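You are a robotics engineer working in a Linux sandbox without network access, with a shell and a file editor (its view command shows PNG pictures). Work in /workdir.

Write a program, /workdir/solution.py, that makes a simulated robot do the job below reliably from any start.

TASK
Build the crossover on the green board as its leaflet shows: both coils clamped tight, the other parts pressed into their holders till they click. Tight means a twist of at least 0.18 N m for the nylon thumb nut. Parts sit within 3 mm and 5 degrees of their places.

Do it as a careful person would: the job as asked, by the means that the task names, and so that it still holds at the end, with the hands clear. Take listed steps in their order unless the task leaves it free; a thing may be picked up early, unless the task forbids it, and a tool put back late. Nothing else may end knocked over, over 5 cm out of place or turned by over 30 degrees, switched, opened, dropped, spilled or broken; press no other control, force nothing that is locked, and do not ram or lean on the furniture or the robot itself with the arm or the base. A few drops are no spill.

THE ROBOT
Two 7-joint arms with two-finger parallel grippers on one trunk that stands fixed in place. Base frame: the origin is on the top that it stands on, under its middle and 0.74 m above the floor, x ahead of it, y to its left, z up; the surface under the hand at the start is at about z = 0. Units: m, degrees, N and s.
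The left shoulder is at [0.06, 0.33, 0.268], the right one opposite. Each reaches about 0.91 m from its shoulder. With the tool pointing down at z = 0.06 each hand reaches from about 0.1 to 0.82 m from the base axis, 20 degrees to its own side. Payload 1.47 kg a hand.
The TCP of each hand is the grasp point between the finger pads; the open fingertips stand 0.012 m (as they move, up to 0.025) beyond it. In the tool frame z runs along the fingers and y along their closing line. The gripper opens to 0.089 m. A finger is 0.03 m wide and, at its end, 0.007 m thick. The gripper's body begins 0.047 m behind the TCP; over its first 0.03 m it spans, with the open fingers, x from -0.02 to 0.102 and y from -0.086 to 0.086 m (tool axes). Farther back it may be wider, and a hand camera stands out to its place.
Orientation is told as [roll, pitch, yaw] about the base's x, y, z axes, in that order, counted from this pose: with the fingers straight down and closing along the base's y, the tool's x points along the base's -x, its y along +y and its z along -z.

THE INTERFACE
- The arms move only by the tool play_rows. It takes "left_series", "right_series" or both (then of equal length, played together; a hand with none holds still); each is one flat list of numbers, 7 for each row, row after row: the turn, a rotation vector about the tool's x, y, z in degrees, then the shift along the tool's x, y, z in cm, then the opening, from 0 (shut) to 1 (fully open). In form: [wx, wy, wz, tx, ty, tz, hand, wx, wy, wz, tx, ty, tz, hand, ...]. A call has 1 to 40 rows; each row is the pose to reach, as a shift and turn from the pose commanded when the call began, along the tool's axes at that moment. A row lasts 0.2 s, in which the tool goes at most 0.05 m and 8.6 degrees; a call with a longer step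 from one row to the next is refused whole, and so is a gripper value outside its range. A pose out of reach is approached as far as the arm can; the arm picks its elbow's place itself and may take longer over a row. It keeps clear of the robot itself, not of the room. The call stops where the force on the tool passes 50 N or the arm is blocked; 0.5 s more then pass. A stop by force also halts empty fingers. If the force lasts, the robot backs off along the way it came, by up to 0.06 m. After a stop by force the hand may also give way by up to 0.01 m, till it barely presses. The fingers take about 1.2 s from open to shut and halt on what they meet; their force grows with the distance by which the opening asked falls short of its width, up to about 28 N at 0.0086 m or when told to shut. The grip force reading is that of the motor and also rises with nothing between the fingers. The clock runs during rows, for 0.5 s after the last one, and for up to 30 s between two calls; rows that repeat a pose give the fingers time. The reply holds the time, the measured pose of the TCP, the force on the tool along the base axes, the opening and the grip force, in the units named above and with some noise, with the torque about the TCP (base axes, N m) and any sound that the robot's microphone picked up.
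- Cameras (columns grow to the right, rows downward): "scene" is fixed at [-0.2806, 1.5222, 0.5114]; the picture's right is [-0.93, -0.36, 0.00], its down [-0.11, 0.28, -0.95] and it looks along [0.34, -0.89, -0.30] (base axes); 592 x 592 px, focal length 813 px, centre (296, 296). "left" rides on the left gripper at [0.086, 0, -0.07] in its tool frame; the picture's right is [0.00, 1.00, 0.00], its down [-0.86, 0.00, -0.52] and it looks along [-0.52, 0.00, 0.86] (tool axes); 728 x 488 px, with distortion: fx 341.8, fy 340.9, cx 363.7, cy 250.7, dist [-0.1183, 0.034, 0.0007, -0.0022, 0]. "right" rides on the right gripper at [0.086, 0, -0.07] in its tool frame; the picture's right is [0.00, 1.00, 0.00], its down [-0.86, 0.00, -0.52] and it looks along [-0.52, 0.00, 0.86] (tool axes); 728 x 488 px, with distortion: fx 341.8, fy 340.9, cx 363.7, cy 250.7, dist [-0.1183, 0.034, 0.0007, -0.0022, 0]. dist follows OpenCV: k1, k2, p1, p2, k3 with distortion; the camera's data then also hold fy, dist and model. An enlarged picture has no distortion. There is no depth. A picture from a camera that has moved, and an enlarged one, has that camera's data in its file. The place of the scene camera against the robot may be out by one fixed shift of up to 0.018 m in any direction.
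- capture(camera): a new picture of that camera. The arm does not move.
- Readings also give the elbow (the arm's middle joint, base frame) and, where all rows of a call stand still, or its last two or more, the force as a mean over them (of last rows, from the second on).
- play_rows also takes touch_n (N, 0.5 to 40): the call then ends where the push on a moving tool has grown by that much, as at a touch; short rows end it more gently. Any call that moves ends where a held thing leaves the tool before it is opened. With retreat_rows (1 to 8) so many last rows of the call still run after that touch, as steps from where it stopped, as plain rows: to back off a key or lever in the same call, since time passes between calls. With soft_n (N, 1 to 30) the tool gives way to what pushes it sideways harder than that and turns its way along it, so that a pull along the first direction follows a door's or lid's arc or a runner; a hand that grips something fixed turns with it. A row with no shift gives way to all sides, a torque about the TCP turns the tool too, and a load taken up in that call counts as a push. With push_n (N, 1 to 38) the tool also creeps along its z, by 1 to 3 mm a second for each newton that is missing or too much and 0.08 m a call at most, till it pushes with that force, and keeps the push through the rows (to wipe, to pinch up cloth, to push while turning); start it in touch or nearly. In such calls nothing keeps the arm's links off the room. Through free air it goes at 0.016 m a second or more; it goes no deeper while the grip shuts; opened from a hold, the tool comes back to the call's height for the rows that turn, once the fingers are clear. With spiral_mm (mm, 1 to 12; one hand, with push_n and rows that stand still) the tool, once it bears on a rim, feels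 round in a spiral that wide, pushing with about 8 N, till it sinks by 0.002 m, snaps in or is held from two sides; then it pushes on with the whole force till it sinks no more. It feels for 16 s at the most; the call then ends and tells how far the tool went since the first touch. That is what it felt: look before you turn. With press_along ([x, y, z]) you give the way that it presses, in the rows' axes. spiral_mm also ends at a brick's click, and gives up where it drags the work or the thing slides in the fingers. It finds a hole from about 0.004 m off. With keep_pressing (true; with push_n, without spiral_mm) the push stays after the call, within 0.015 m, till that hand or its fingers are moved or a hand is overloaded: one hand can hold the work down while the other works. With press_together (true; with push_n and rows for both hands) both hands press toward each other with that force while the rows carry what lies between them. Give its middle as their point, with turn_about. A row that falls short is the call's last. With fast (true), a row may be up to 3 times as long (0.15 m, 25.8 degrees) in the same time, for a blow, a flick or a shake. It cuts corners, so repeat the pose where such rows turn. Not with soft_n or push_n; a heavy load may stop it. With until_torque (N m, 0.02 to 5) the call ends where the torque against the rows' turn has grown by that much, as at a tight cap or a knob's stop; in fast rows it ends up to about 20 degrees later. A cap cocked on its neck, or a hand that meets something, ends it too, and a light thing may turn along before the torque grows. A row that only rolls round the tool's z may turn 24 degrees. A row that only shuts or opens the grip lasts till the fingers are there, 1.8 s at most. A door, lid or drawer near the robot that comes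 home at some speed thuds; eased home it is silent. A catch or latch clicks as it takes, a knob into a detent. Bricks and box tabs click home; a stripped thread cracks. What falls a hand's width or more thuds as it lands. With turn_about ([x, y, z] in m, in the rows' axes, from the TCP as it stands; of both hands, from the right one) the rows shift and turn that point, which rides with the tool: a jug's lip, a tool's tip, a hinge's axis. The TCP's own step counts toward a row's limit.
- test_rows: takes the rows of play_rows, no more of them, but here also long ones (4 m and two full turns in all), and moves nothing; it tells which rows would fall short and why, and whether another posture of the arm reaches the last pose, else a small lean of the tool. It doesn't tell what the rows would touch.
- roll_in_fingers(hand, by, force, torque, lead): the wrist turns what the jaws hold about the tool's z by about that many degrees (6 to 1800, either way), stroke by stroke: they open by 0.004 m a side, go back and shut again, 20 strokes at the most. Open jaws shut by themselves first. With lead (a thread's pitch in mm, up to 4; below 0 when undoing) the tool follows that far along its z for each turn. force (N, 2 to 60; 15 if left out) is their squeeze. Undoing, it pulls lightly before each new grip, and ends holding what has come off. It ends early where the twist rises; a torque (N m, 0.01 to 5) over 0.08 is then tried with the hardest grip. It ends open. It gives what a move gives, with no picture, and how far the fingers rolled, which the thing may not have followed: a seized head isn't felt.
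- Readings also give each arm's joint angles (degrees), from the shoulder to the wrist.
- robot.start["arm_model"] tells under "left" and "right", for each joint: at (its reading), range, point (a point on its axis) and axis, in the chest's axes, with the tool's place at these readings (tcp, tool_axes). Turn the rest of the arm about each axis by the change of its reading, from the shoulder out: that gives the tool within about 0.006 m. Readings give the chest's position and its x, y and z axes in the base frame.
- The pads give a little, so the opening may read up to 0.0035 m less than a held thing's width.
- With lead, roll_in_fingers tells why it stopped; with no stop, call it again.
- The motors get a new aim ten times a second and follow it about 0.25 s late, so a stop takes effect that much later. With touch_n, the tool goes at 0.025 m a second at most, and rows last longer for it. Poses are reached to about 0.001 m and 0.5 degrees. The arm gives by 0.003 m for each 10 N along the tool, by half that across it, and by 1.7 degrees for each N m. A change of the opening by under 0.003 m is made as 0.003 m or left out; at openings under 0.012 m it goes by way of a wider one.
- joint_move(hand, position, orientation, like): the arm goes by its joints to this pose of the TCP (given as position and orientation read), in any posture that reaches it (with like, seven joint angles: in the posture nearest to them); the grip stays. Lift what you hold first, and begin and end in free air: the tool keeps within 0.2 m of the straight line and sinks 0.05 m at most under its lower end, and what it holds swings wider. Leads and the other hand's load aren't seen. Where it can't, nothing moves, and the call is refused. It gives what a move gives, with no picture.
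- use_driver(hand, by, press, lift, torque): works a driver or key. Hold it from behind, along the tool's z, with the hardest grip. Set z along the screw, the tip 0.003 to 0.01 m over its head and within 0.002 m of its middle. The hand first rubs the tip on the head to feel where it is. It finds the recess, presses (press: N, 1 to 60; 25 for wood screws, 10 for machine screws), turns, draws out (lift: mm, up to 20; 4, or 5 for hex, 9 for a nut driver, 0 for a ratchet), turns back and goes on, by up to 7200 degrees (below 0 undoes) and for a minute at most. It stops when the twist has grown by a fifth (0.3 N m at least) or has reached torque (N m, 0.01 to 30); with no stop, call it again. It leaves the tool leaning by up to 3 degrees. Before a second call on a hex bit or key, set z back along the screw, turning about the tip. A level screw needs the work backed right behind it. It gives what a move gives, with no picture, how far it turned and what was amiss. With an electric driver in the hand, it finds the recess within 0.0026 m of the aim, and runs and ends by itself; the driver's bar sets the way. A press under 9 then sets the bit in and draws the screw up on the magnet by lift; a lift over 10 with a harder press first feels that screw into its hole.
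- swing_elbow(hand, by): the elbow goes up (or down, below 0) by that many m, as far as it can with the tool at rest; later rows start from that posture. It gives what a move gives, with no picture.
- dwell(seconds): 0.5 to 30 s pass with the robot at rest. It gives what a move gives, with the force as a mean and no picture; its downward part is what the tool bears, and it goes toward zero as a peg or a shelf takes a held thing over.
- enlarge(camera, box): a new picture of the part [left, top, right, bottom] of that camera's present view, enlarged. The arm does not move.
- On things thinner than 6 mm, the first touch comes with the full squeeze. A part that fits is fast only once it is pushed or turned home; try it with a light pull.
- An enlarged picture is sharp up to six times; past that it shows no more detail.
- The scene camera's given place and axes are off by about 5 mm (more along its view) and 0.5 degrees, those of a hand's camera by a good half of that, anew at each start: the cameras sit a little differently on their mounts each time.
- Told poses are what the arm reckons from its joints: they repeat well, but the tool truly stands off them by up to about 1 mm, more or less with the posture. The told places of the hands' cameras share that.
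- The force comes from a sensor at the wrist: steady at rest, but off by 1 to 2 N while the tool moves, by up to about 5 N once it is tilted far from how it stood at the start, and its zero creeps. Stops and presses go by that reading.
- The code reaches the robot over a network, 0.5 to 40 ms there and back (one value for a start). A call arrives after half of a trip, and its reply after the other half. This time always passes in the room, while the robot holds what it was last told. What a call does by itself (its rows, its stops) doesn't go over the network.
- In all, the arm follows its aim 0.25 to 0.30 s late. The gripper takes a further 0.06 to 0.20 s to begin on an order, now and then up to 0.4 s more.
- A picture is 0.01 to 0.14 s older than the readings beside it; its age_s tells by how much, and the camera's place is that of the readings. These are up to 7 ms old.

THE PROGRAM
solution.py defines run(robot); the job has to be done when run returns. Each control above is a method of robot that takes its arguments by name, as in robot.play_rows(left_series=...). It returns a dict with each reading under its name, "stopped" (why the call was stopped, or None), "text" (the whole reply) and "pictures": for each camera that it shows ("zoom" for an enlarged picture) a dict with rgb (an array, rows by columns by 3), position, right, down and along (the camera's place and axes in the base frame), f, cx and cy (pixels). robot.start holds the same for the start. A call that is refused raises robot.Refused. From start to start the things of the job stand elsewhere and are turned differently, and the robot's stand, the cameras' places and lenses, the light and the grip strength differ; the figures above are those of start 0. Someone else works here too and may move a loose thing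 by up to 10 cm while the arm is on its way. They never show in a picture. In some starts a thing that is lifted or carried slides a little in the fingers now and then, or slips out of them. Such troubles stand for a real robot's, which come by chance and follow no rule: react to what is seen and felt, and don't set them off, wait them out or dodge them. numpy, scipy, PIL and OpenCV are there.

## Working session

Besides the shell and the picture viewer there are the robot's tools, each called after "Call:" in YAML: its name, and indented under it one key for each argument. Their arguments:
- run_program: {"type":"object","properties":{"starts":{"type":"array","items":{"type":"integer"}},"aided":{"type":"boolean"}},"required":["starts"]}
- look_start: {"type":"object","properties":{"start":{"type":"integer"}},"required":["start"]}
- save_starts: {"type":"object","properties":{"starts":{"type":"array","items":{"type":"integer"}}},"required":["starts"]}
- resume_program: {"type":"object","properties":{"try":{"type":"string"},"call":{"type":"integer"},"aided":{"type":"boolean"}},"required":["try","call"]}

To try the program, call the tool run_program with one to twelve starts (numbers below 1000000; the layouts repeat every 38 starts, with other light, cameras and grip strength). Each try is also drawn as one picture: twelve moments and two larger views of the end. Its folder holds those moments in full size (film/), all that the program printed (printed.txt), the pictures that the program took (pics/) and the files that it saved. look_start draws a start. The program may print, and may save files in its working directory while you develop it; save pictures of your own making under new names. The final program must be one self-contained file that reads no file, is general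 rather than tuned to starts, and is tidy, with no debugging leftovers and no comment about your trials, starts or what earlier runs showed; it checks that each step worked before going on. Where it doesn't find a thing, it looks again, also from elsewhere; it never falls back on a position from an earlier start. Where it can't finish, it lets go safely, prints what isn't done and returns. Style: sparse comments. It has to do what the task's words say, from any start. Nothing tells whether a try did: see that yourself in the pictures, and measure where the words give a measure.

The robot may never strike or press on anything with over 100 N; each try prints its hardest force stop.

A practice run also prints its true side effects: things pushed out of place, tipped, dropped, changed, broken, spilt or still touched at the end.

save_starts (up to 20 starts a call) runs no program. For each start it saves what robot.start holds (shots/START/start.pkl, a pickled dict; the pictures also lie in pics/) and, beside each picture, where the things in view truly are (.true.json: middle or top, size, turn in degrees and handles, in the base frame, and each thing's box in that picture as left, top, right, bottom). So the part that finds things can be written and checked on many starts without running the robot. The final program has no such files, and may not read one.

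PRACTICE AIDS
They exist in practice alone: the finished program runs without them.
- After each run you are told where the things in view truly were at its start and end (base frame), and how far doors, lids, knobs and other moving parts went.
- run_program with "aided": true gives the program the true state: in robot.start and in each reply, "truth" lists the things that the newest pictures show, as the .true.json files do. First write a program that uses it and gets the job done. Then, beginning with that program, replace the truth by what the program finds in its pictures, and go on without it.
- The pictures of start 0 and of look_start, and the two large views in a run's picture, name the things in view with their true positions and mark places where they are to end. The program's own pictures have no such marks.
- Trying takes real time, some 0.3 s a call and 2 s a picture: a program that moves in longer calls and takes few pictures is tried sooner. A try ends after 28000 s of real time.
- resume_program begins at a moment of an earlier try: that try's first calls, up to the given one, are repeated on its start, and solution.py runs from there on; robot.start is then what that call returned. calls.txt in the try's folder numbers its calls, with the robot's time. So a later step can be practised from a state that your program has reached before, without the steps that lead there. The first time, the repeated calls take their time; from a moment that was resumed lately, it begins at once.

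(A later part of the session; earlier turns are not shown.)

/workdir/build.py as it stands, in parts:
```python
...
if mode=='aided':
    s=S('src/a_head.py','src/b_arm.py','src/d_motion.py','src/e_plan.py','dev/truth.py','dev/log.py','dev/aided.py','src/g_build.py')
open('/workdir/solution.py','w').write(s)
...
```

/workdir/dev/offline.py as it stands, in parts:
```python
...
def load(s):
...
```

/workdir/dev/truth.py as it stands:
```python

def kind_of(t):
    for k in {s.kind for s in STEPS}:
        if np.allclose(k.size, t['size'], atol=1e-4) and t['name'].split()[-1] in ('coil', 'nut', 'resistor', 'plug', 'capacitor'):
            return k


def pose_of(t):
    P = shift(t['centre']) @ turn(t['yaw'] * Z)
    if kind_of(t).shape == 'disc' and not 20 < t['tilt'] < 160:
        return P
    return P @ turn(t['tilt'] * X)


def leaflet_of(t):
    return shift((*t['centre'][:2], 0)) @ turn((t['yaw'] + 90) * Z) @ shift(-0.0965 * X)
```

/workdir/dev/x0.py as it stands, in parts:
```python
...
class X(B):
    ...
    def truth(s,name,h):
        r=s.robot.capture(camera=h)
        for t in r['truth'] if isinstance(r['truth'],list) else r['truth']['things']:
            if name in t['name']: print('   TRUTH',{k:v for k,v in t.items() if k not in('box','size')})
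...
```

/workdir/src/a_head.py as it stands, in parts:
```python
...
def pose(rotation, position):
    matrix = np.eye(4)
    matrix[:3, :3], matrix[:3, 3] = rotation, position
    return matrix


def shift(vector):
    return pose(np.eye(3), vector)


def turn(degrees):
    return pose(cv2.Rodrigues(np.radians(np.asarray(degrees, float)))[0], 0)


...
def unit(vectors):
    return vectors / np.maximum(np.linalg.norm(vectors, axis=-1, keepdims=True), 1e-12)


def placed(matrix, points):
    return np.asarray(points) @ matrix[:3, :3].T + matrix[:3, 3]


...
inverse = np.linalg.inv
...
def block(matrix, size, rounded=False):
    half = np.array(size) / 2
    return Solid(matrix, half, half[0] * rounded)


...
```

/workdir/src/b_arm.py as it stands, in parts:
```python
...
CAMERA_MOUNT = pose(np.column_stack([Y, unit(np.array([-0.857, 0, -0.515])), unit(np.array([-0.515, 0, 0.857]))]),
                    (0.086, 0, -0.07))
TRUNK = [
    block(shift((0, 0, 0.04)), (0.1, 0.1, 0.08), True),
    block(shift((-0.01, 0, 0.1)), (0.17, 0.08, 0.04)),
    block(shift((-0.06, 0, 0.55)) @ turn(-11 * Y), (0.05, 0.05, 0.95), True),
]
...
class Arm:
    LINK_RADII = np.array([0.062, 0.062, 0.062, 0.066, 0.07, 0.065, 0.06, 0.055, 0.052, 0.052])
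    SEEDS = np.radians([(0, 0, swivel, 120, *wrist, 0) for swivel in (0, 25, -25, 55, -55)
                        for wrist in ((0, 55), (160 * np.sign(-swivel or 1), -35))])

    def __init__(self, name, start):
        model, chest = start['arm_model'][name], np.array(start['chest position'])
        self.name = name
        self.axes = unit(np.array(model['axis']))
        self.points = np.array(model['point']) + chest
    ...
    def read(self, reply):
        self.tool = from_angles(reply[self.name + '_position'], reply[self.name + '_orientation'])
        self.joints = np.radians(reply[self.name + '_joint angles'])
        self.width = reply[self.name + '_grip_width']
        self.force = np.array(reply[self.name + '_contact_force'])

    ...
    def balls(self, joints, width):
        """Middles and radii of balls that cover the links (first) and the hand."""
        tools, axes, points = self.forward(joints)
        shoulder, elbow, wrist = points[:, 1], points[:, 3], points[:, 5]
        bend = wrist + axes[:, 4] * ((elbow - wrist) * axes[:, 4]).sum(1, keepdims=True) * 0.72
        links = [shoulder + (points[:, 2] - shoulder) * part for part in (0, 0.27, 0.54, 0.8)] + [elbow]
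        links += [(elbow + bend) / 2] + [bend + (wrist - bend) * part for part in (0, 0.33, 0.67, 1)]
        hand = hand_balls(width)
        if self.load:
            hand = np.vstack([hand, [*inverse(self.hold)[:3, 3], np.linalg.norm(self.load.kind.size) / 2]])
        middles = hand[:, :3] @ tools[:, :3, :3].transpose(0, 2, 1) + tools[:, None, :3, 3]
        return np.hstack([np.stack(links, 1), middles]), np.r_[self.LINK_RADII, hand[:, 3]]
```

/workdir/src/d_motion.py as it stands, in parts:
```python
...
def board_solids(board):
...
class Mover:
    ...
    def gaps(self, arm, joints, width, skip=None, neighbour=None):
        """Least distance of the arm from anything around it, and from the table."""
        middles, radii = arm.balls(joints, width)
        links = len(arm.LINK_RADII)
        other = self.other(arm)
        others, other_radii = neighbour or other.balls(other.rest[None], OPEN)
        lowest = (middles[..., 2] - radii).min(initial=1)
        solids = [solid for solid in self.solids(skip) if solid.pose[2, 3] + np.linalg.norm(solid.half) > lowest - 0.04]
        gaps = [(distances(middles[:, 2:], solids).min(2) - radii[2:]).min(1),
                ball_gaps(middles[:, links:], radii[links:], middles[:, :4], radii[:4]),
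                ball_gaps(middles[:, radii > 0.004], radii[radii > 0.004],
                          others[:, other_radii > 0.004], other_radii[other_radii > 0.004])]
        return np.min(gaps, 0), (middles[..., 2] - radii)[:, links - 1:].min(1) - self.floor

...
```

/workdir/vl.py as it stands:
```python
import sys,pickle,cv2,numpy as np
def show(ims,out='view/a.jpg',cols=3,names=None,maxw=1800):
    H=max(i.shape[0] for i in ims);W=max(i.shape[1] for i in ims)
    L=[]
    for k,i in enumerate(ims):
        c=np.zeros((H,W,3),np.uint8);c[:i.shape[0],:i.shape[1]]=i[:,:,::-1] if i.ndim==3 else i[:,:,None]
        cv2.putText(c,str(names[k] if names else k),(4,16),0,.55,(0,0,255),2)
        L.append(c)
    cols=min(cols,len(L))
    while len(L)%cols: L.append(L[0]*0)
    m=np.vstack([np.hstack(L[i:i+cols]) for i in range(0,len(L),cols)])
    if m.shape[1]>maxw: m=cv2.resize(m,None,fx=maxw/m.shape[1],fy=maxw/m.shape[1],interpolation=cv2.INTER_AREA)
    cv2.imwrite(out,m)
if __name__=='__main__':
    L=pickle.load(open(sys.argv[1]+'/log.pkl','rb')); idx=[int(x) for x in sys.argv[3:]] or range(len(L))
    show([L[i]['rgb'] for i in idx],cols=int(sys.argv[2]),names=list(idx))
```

View /workdir/view/a.jpg

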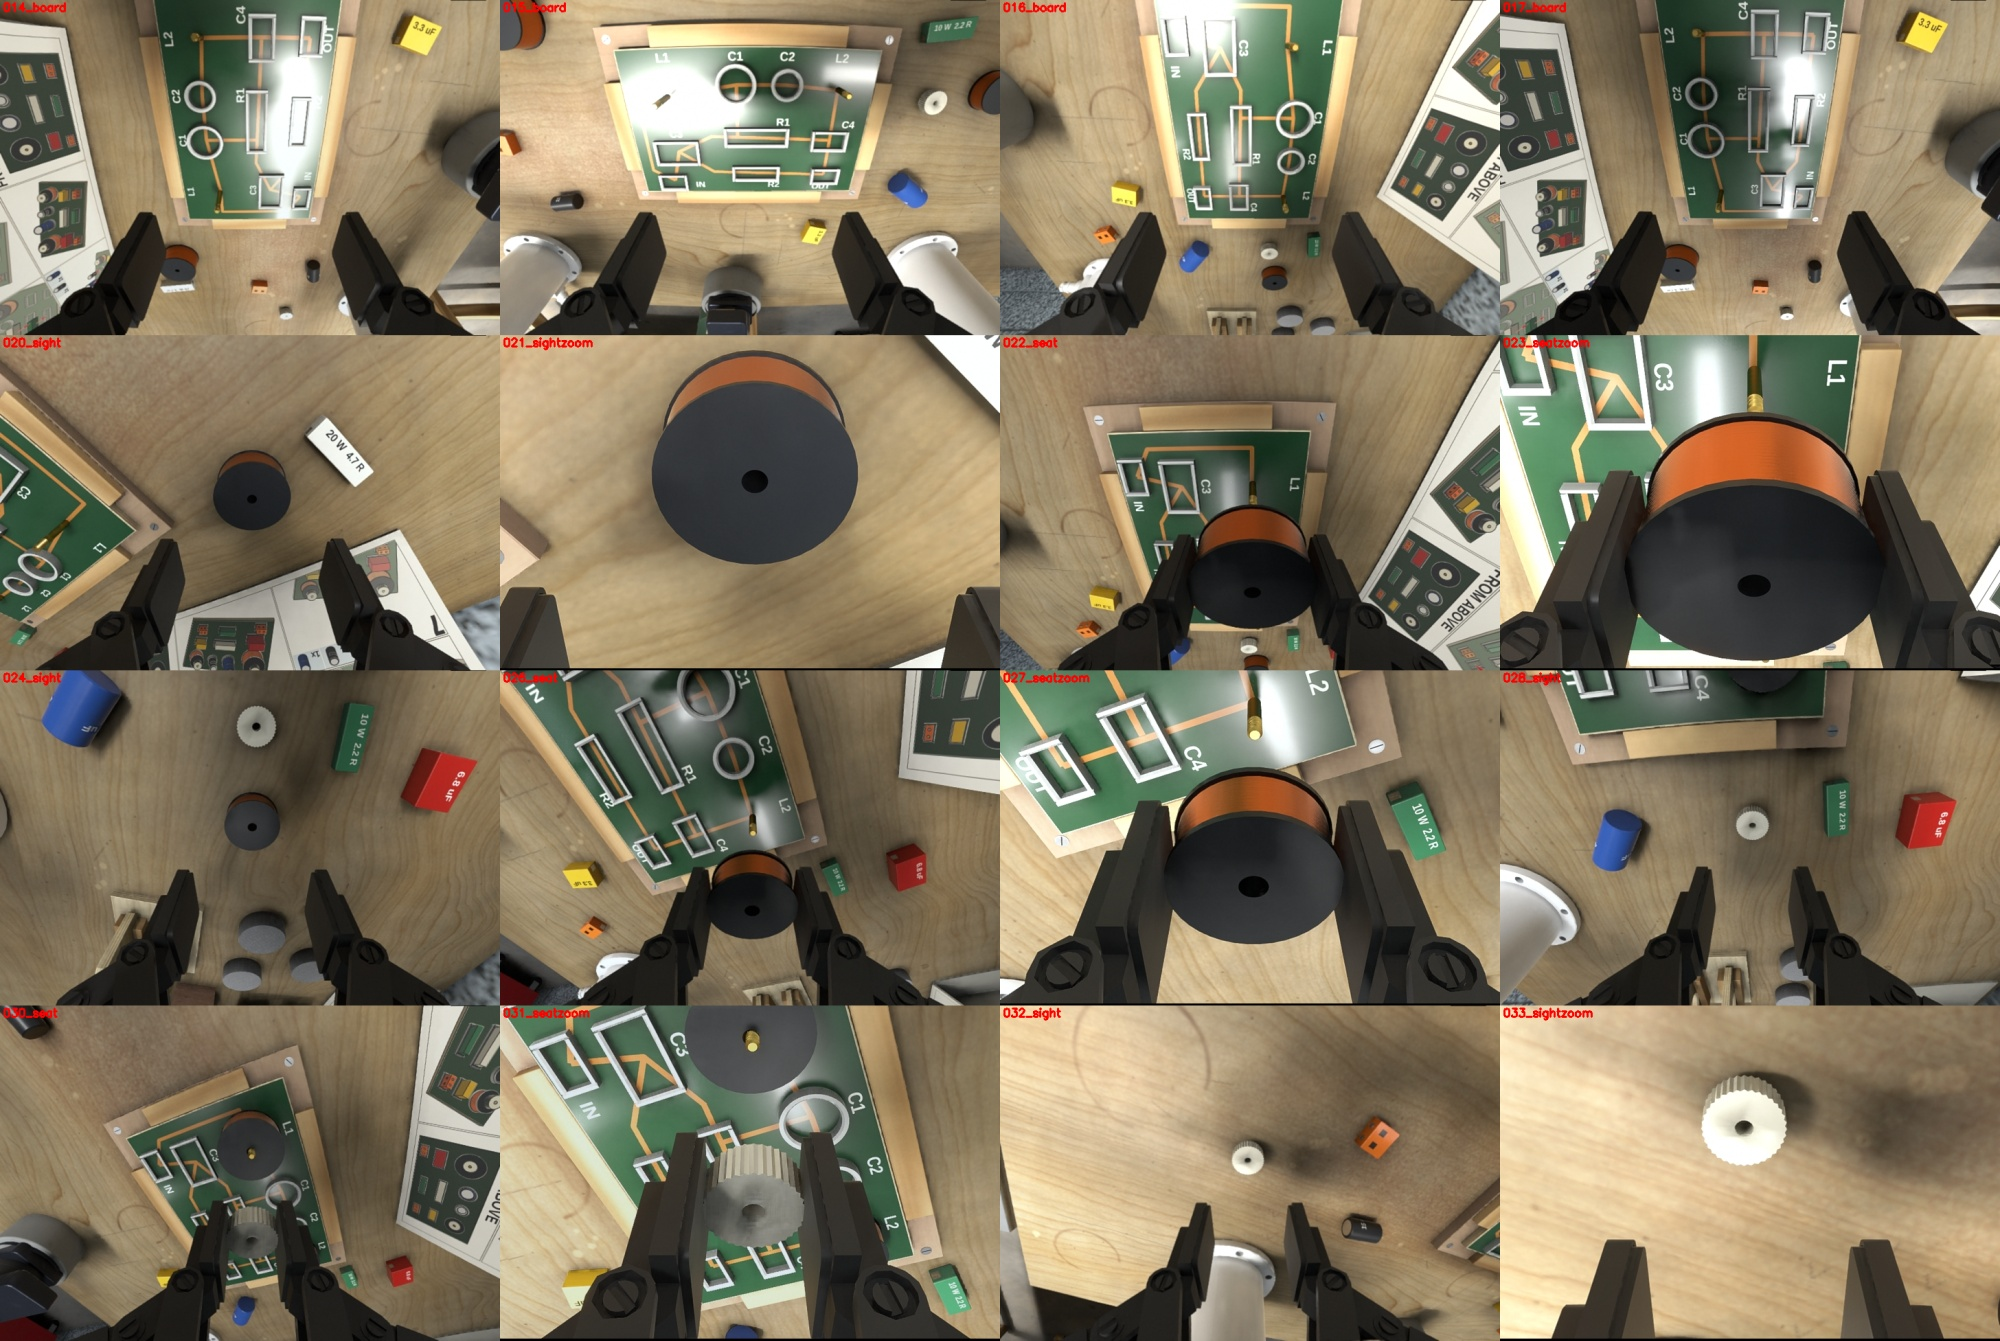

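```bash
cd /workdir && python3 - <<'E'
import re
p='src/b_arm.py';s=open(p).read()
s=s.replace("LINK_RADII = np.array([0.062, 0.062, 0.062, 0.066, 0.07, 0.065, 0.06, 0.055, 0.052, 0.052])","LINK_RADII = np.array([0.066, 0.066, 0.062, 0.062, 0.066, 0.075, 0.065, 0.06, 0.055, 0.052, 0.052])")
s=s.replace("""        links = [shoulder + (points[:, 2] - shoulder) * part for part in (0, 0.27, 0.54, 0.8)] + [elbow]
""","""        links = [shoulder + side * axes[:, 1] for side in (0.045, -0.045)]
        links += [shoulder + (points[:, 2] - shoulder) * part for part in (0.27, 0.54, 0.8)] + [elbow]
""")
open(p,'w').write(s)
p='src/d_motion.py';s=open(p).read()
s=s.replace("middles[:, 2:], solids).min(2) - radii[2:]","middles[:, 3:], solids).min(2) - radii[3:]").replace("middles[:, :4], radii[:4]","middles[:, 2:5], radii[2:5]")
open(p,'w').write(s)
E
cat > dev/lib.py <<'E'
# offline access to the program's sources
import os;os.environ['OMP_NUM_THREADS']='1';os.environ['OPENBLAS_NUM_THREADS']='1'
import sys,pickle,time,json,types,glob
sys.path.insert(0,'/workdir')
for _f in ('src/a_head.py','src/b_arm.py','src/c_vision.py','src/d_motion.py','src/e_plan.py','dev/truth.py'):
    if os.path.exists('/workdir/'+_f): exec(compile(open('/workdir/'+_f).read(),'/workdir/'+_f,'exec'))
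from vl import show
np.set_printoptions(precision=3,suppress=True,linewidth=170)
def ld(f): return pickle.load(open(f,'rb'))
def proj(p,T,P):
    q=placed(inverse(T),P); x=q[...,0]/q[...,2]; y=q[...,1]/q[...,2]
    if 'dist' in p:
        k1,k2,p1,p2,k3=p['dist']; r=x*x+y*y; s=1+r*(k1+r*(k2+r*k3))
        x,y=x*s+2*p1*x*y+p2*(r+2*x*x),y*s+p1*(r+2*y*y)+2*p2*x*y
    return np.stack([p['f']*x+p['cx'],p.get('fy',p['f'])*y+p['cy']],-1),q[...,2]
def wire(S):
    h=S.half
    if S.round:
        a=np.linspace(0,2*np.pi,25);L=[np.c_[h[0]*np.cos(a),h[0]*np.sin(a),a*0+z] for z in(-h[2],h[2])]
        L+=[np.linspace((h[0]*c,h[0]*s,-h[2]),(h[0]*c,h[0]*s,h[2]),12) for c,s in((1,0),(0,1),(-1,0),(0,-1))]
    else:
        L=[]
        for ax in range(3):
            for s,t in product((1,-1),(1,-1)):
                a=np.roll([1,s,t],ax)*h;b=np.roll([-1,s,t],ax)*h;L.append(np.linspace(a,b,10))
    return [placed(S.pose,l) for l in L]
def draw(im,p,T,lines,col=(255,0,0)):
    for l in lines:
        uv,z=proj(p,T,l);ok=(z>.03)&(abs(uv-364).max(1)<700)
        for a,b,o in zip(uv,uv[1:],ok&np.roll(ok,-1)):
            if o: cv2.line(im,tuple((a*16).astype(int)),tuple((b*16).astype(int)),col,1,cv2.LINE_AA,4)
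E
cat > /tmp/o.py <<'E'
exec(open('/workdir/dev/lib.py').read())
R='/workdir/runs/013_start1';st=ld(R+'/start.pkl');A=[Arm(n,st) for n in('left','right')]
ims=[]
for k in (1,3,4,8,10,15):
    d=ld(glob.glob(R+'/data/%03d*'%k)[0]);p=d['pic'];T=d['tool']@CAMERA_MOUNT;im=p['rgb'].copy()
    for S in TRUNK+A[0].pedestal+A[1].pedestal+board_solids(shift((.3,-.03,.021)))[:1]: draw(im,p,T,wire(S))
    for a,j in zip(A,d['joints']):
        m,r=a.balls(j[None],.089)
        for c,rr in zip(m[0][:11],r):
            n=unit(c-T[:3,3]);u=unit(np.cross(n,Z+.01));v=np.cross(n,u);t=np.linspace(0,6.3,30)[:,None]
            draw(im,p,T,[c+rr*(u*np.cos(t)+v*np.sin(t))],(0,255,0))
    ims.append(im)
show(ims,'/workdir/view/a.jpg',3,maxw=2200)
E
python3 /tmp/o.py
```

```text
(no output)
```

View /workdir/view/a.jpg

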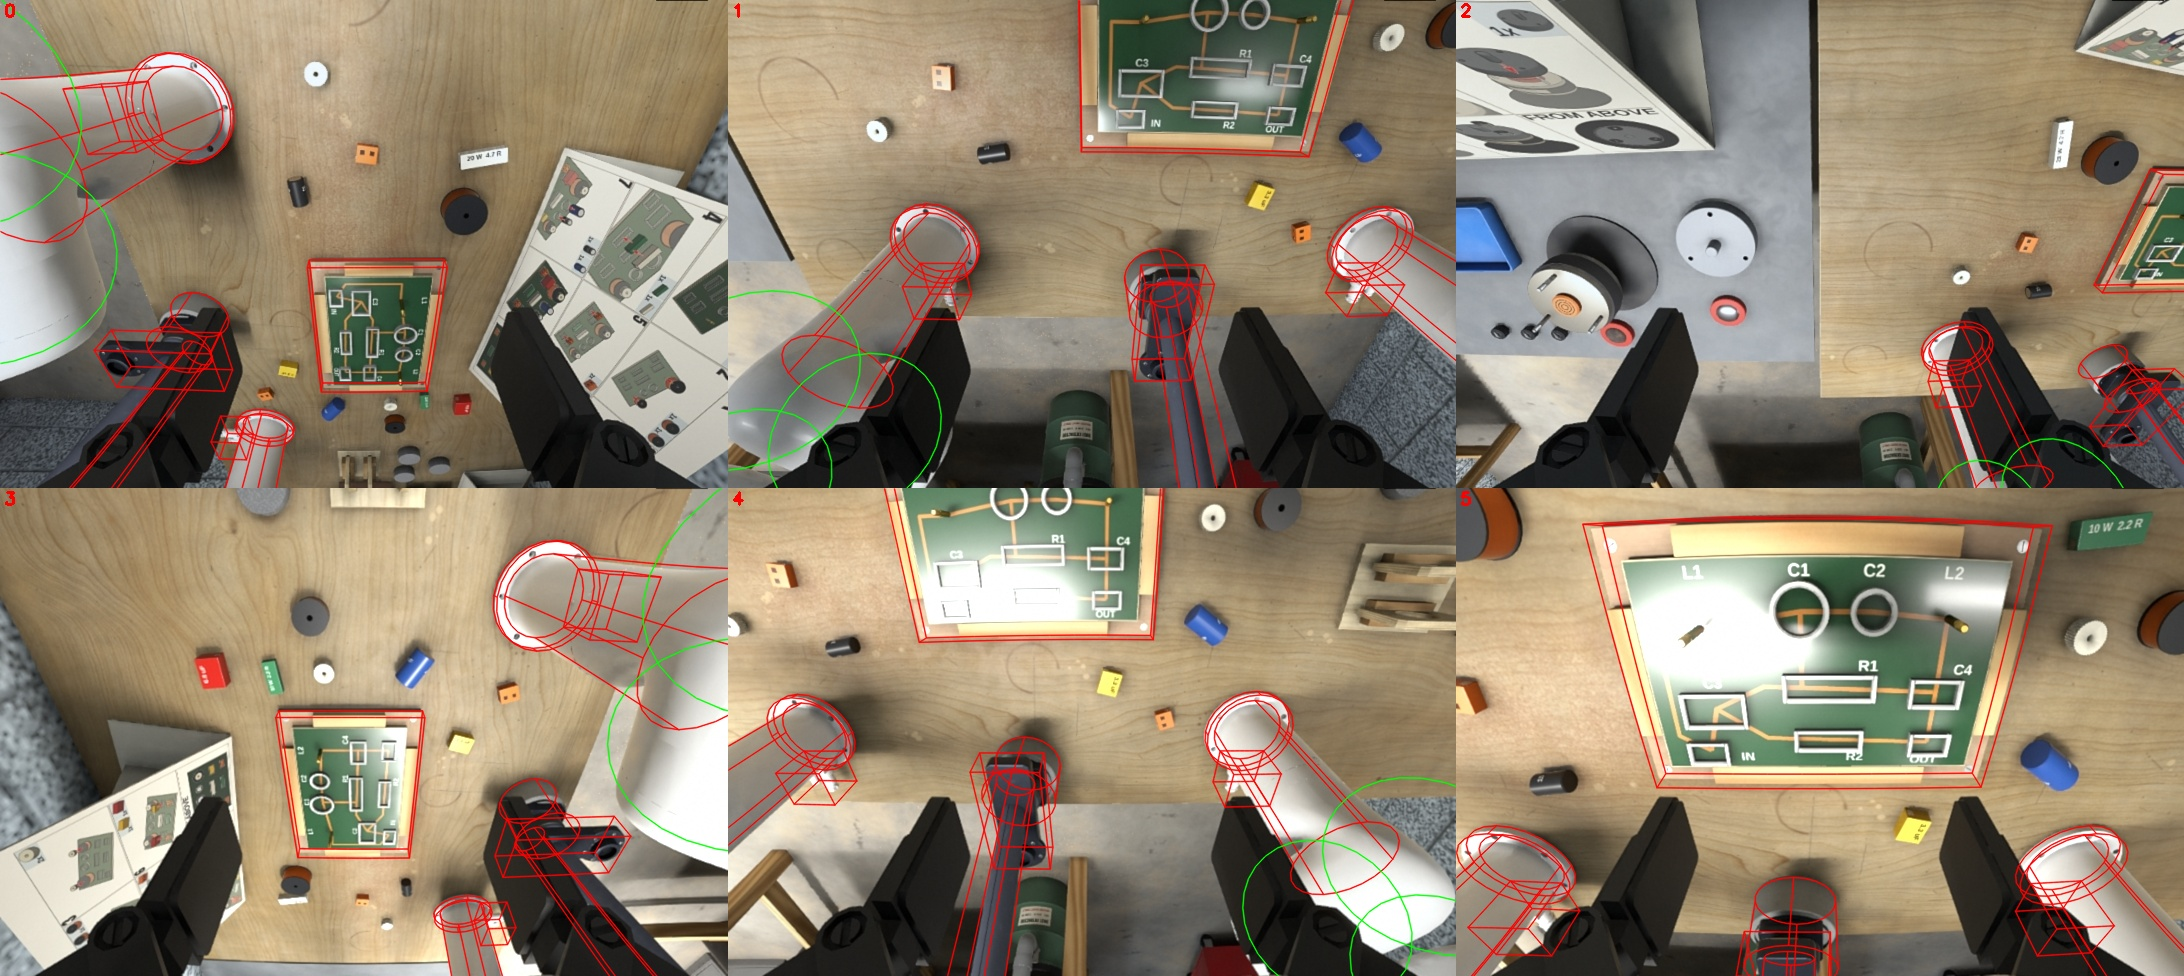

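```bash
cd /workdir && cat > /tmp/o.py <<'E'
exec(open('/workdir/dev/lib.py').read())
ims=[];nm=[]
for s in range(38):
    st=ld(f'/workdir/shots/{s}/start.pkl');p=st['pictures']['scene']
    T=pose(np.array([p['right'],p['down'],p['along']]).T,p['position'])
    uv,z=proj(p,T,np.array([[0,0,.05],[0,0,.5]]))
    if (uv>30).all() and (uv<560).all(): print(s,p['position'],uv.round().ravel(),z);
    else: continue
    im=p['rgb'].copy()
    ims.append(im);nm.append(s)
show(ims[:15],'/workdir/view/a.jpg',5,nm,maxw=2200)
E
python3 /tmp/o.py
```

```text
0 [-0.281  1.522  0.511] [444. 286. 458.  45.] [1.589 1.453]
1 [0.006 0.06  1.058] [328. 402. 354. 408.] [0.989 0.547]
4 [-0.101 -0.221  0.983] [177. 458.  82. 328.] [0.93  0.519]
5 [-0.072  0.056  1.072] [320. 470. 338. 424.] [0.994 0.569]
6 [-0.129  0.399  0.848] [398. 394. 471. 178.] [0.873 0.509]
7 [0.062 0.156 0.987] [387. 442. 465. 379.] [0.917 0.493]
8 [-0.006  0.129  1.005] [355. 391. 405. 341.] [0.948 0.512]
10 [-0.079 -0.265  1.044] [204. 431. 141. 328.] [0.994 0.589]
11 [-0.023  0.101  1.051] [353. 387. 399. 355.] [0.993 0.552]
12 [-0.045  0.106  1.057] [324. 378. 346. 343.] [0.995 0.562]
13 [-0.237  0.017  1.348] [288. 395. 285. 320.] [1.309 0.88 ]
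14 [ 0.05  -0.142  1.055] [212. 375. 145. 368.] [0.995 0.551]
15 [ 0.001 -0.078  1.066] [250. 425. 213. 414.] [0.995 0.556]
16 [-0.016 -0.038  1.062] [279. 446. 265. 434.] [0.976 0.545]
17 [-0.093 -0.006  1.101] [287. 470. 281. 424.] [1.021 0.597]
18 [-0.046  0.125  1.027] [342. 371. 380. 329.] [0.97  0.534]
19 [0.085 0.121 1.05 ] [365. 411. 423. 454.] [0.984 0.537]
20 [-0.073  0.068  1.11 ] [343. 457. 377. 422.] [1.035 0.604]
21 [-0.016 -0.044  1.108] [273. 436. 257. 420.] [1.037 0.599]
22 [-0.004 -0.208  0.992] [187. 431.  95. 369.] [0.924 0.501]
23 [-0.03  -0.059  1.03 ] [259. 455. 229. 439.] [0.947 0.517]
24 [-0.136  0.219  1.325] [449. 463. 530. 426.] [1.253 0.821]
26 [-0.068 -0.157  1.012] [214. 410. 147. 352.] [0.95  0.521]
27 [ 0.003 -0.188  0.996] [200. 445. 119. 382.] [0.923 0.503]
28 [ 0.04  -0.198  1.085] [173. 411.  79. 406.] [1.018 0.576]
29 [-0.01   0.016  0.984] [307. 450. 317. 443.] [0.908 0.472]
30 [-0.117  0.082  1.06 ] [316. 537. 330. 446.] [0.975 0.567]
31 [0.099 0.423 1.068] [404. 182. 482.  47.] [1.06  0.614]
32 [-0.052  0.234  0.988] [404. 434. 492. 349.] [0.923 0.511]
33 [ 0.049 -0.08   1.042] [234. 443. 182. 451.] [0.968 0.528]
34 [-0.074  0.019  1.033] [308. 430. 318. 390.] [0.963 0.532]
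36 [-0.605 -1.017  0.675] [147. 328. 120.  87.] [1.305 1.109]
37 [-0.202 -0.039  1.478] [282. 403. 276. 351.] [1.43  0.997]
```

View /workdir/view/a.jpg

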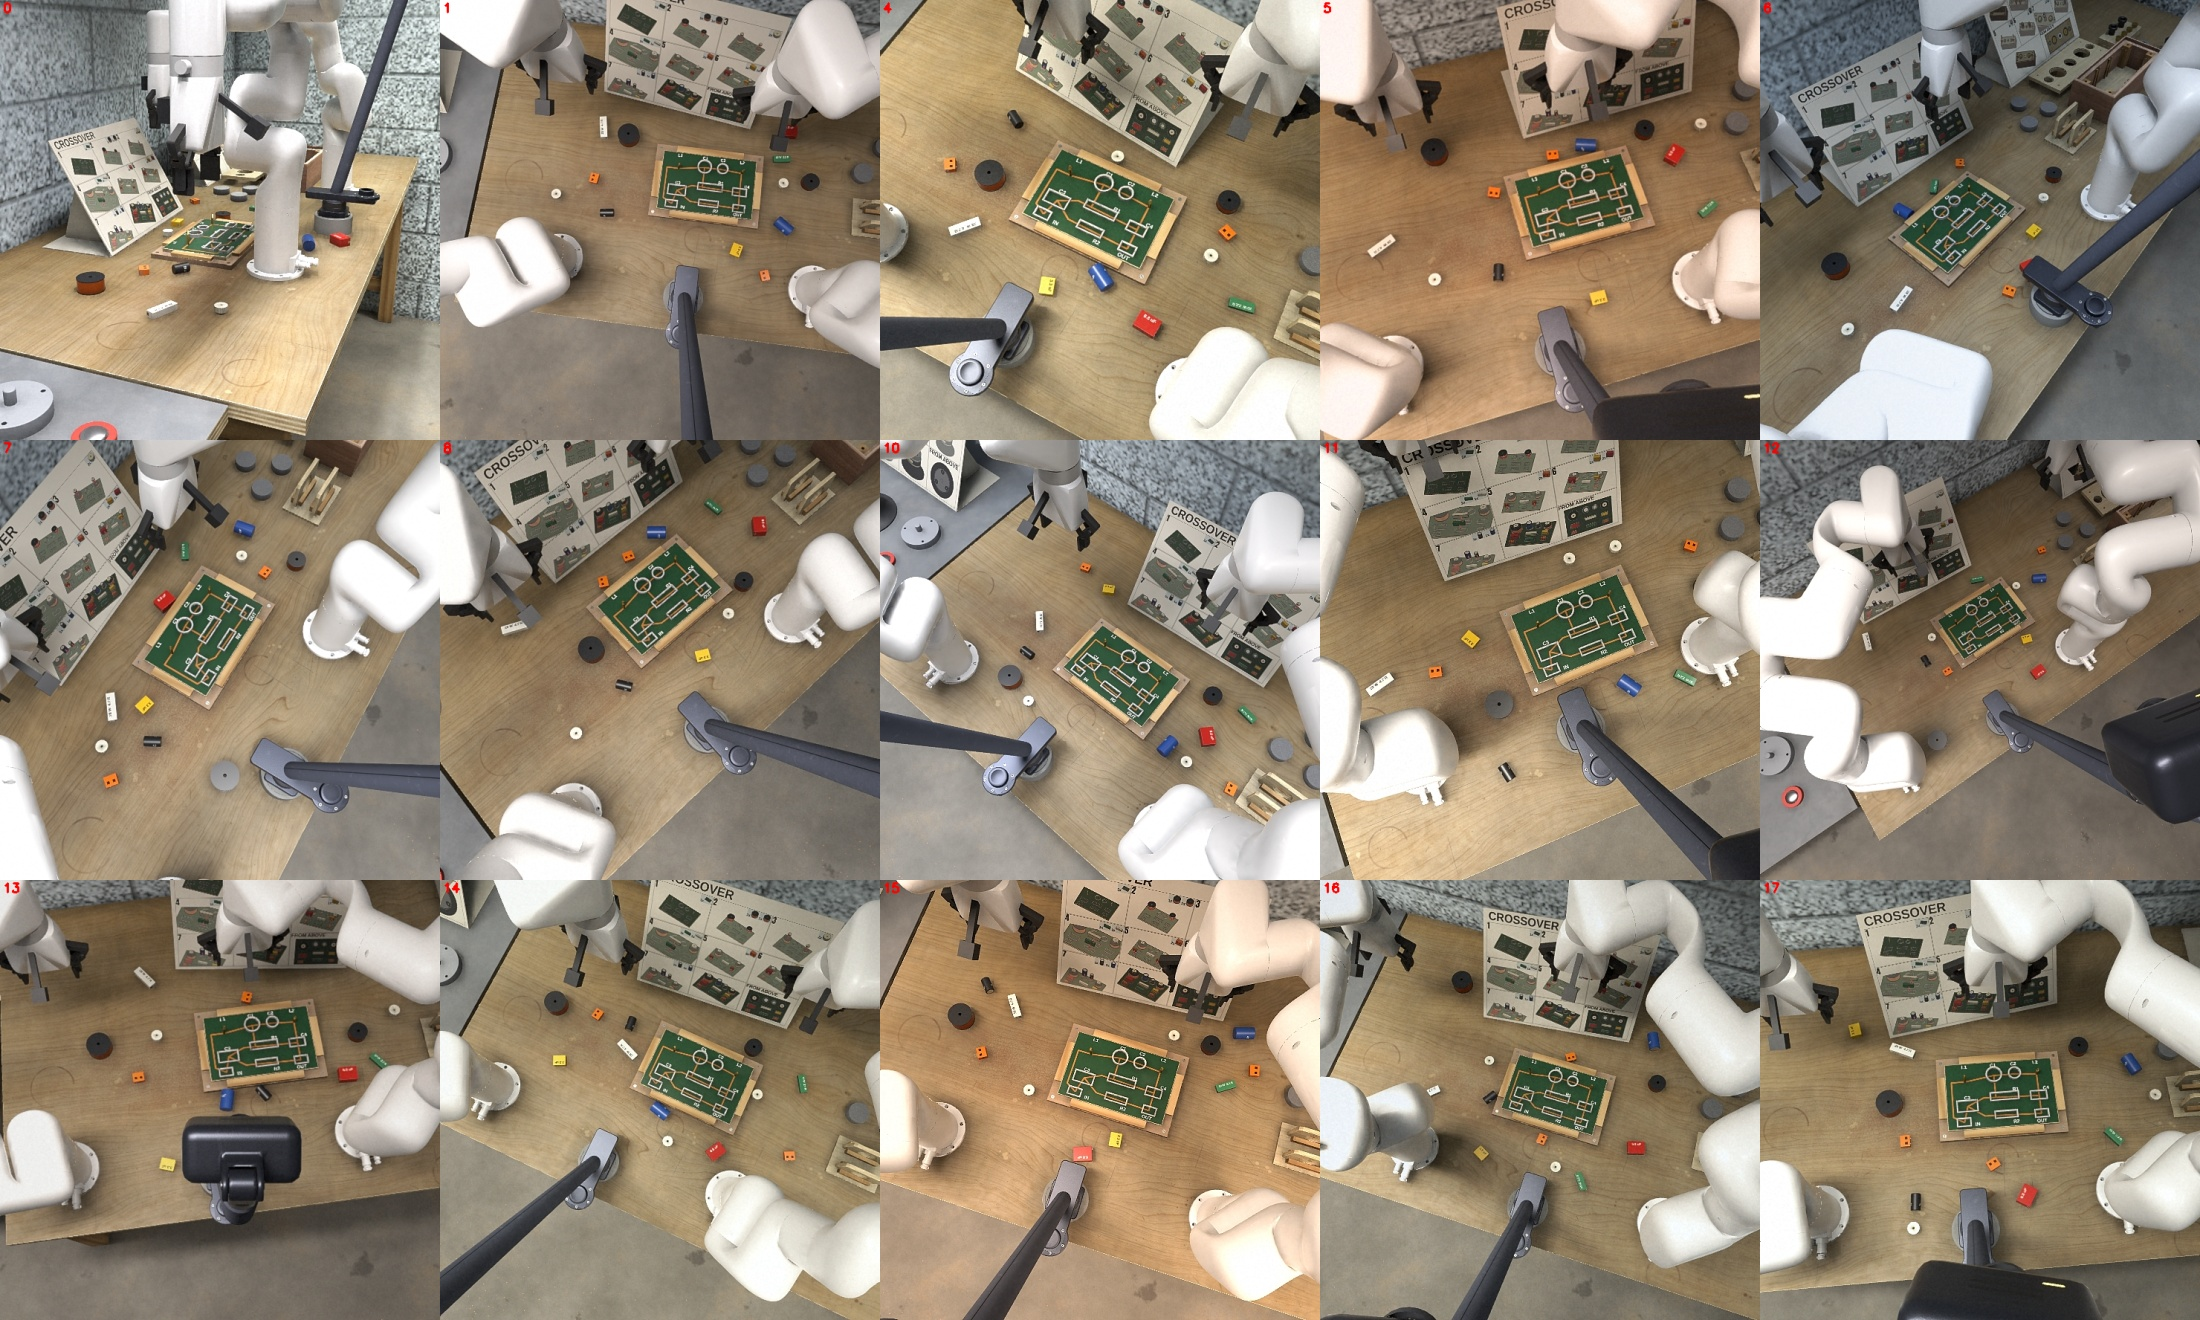

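```bash
cd /workdir && cat > /tmp/o.py <<'E'
exec(open('/workdir/dev/lib.py').read())
TR=[block(shift((0, 0, 0.035)), (0.092, 0.092, 0.07), True),
    block(shift((-0.02, 0, 0.097)), (0.17, 0.055, 0.024)),
    block(shift((-0.01,0,.1))@turn(-12.5*Y)@shift((0,0,.4)), (0.036, 0.036, 0.8), True)]
ims=[];nm=[]
for s in (0,36,7,10,6,31):
    st=ld(f'/workdir/shots/{s}/start.pkl');p=st['pictures']['scene']
    T=pose(np.array([p['right'],p['down'],p['along']]).T,p['position'])
    im=cv2.resize(p['rgb'],None,fx=2,fy=2,interpolation=cv2.INTER_CUBIC);q=dict(f=2*p['f'],cx=2*p['cx'],cy=2*p['cy'])
    uv,z=proj(q,T,np.array([[-.03,0,.17]]));x,y=np.clip(uv[0]-350,0,1184-700).astype(int)
    im=im[y:y+700,x:x+700].copy();q['cx']-=x;q['cy']-=y
    for S in TR+Arm('left',st).pedestal[:1]+Arm('right',st).pedestal[:1]: draw(im,q,T,wire(S))
    ims.append(im);nm.append(s)
show(ims[:15],'/workdir/view/a.jpg',3,nm,maxw=1900)
E
python3 /tmp/o.py
```

```text
(no output)
```

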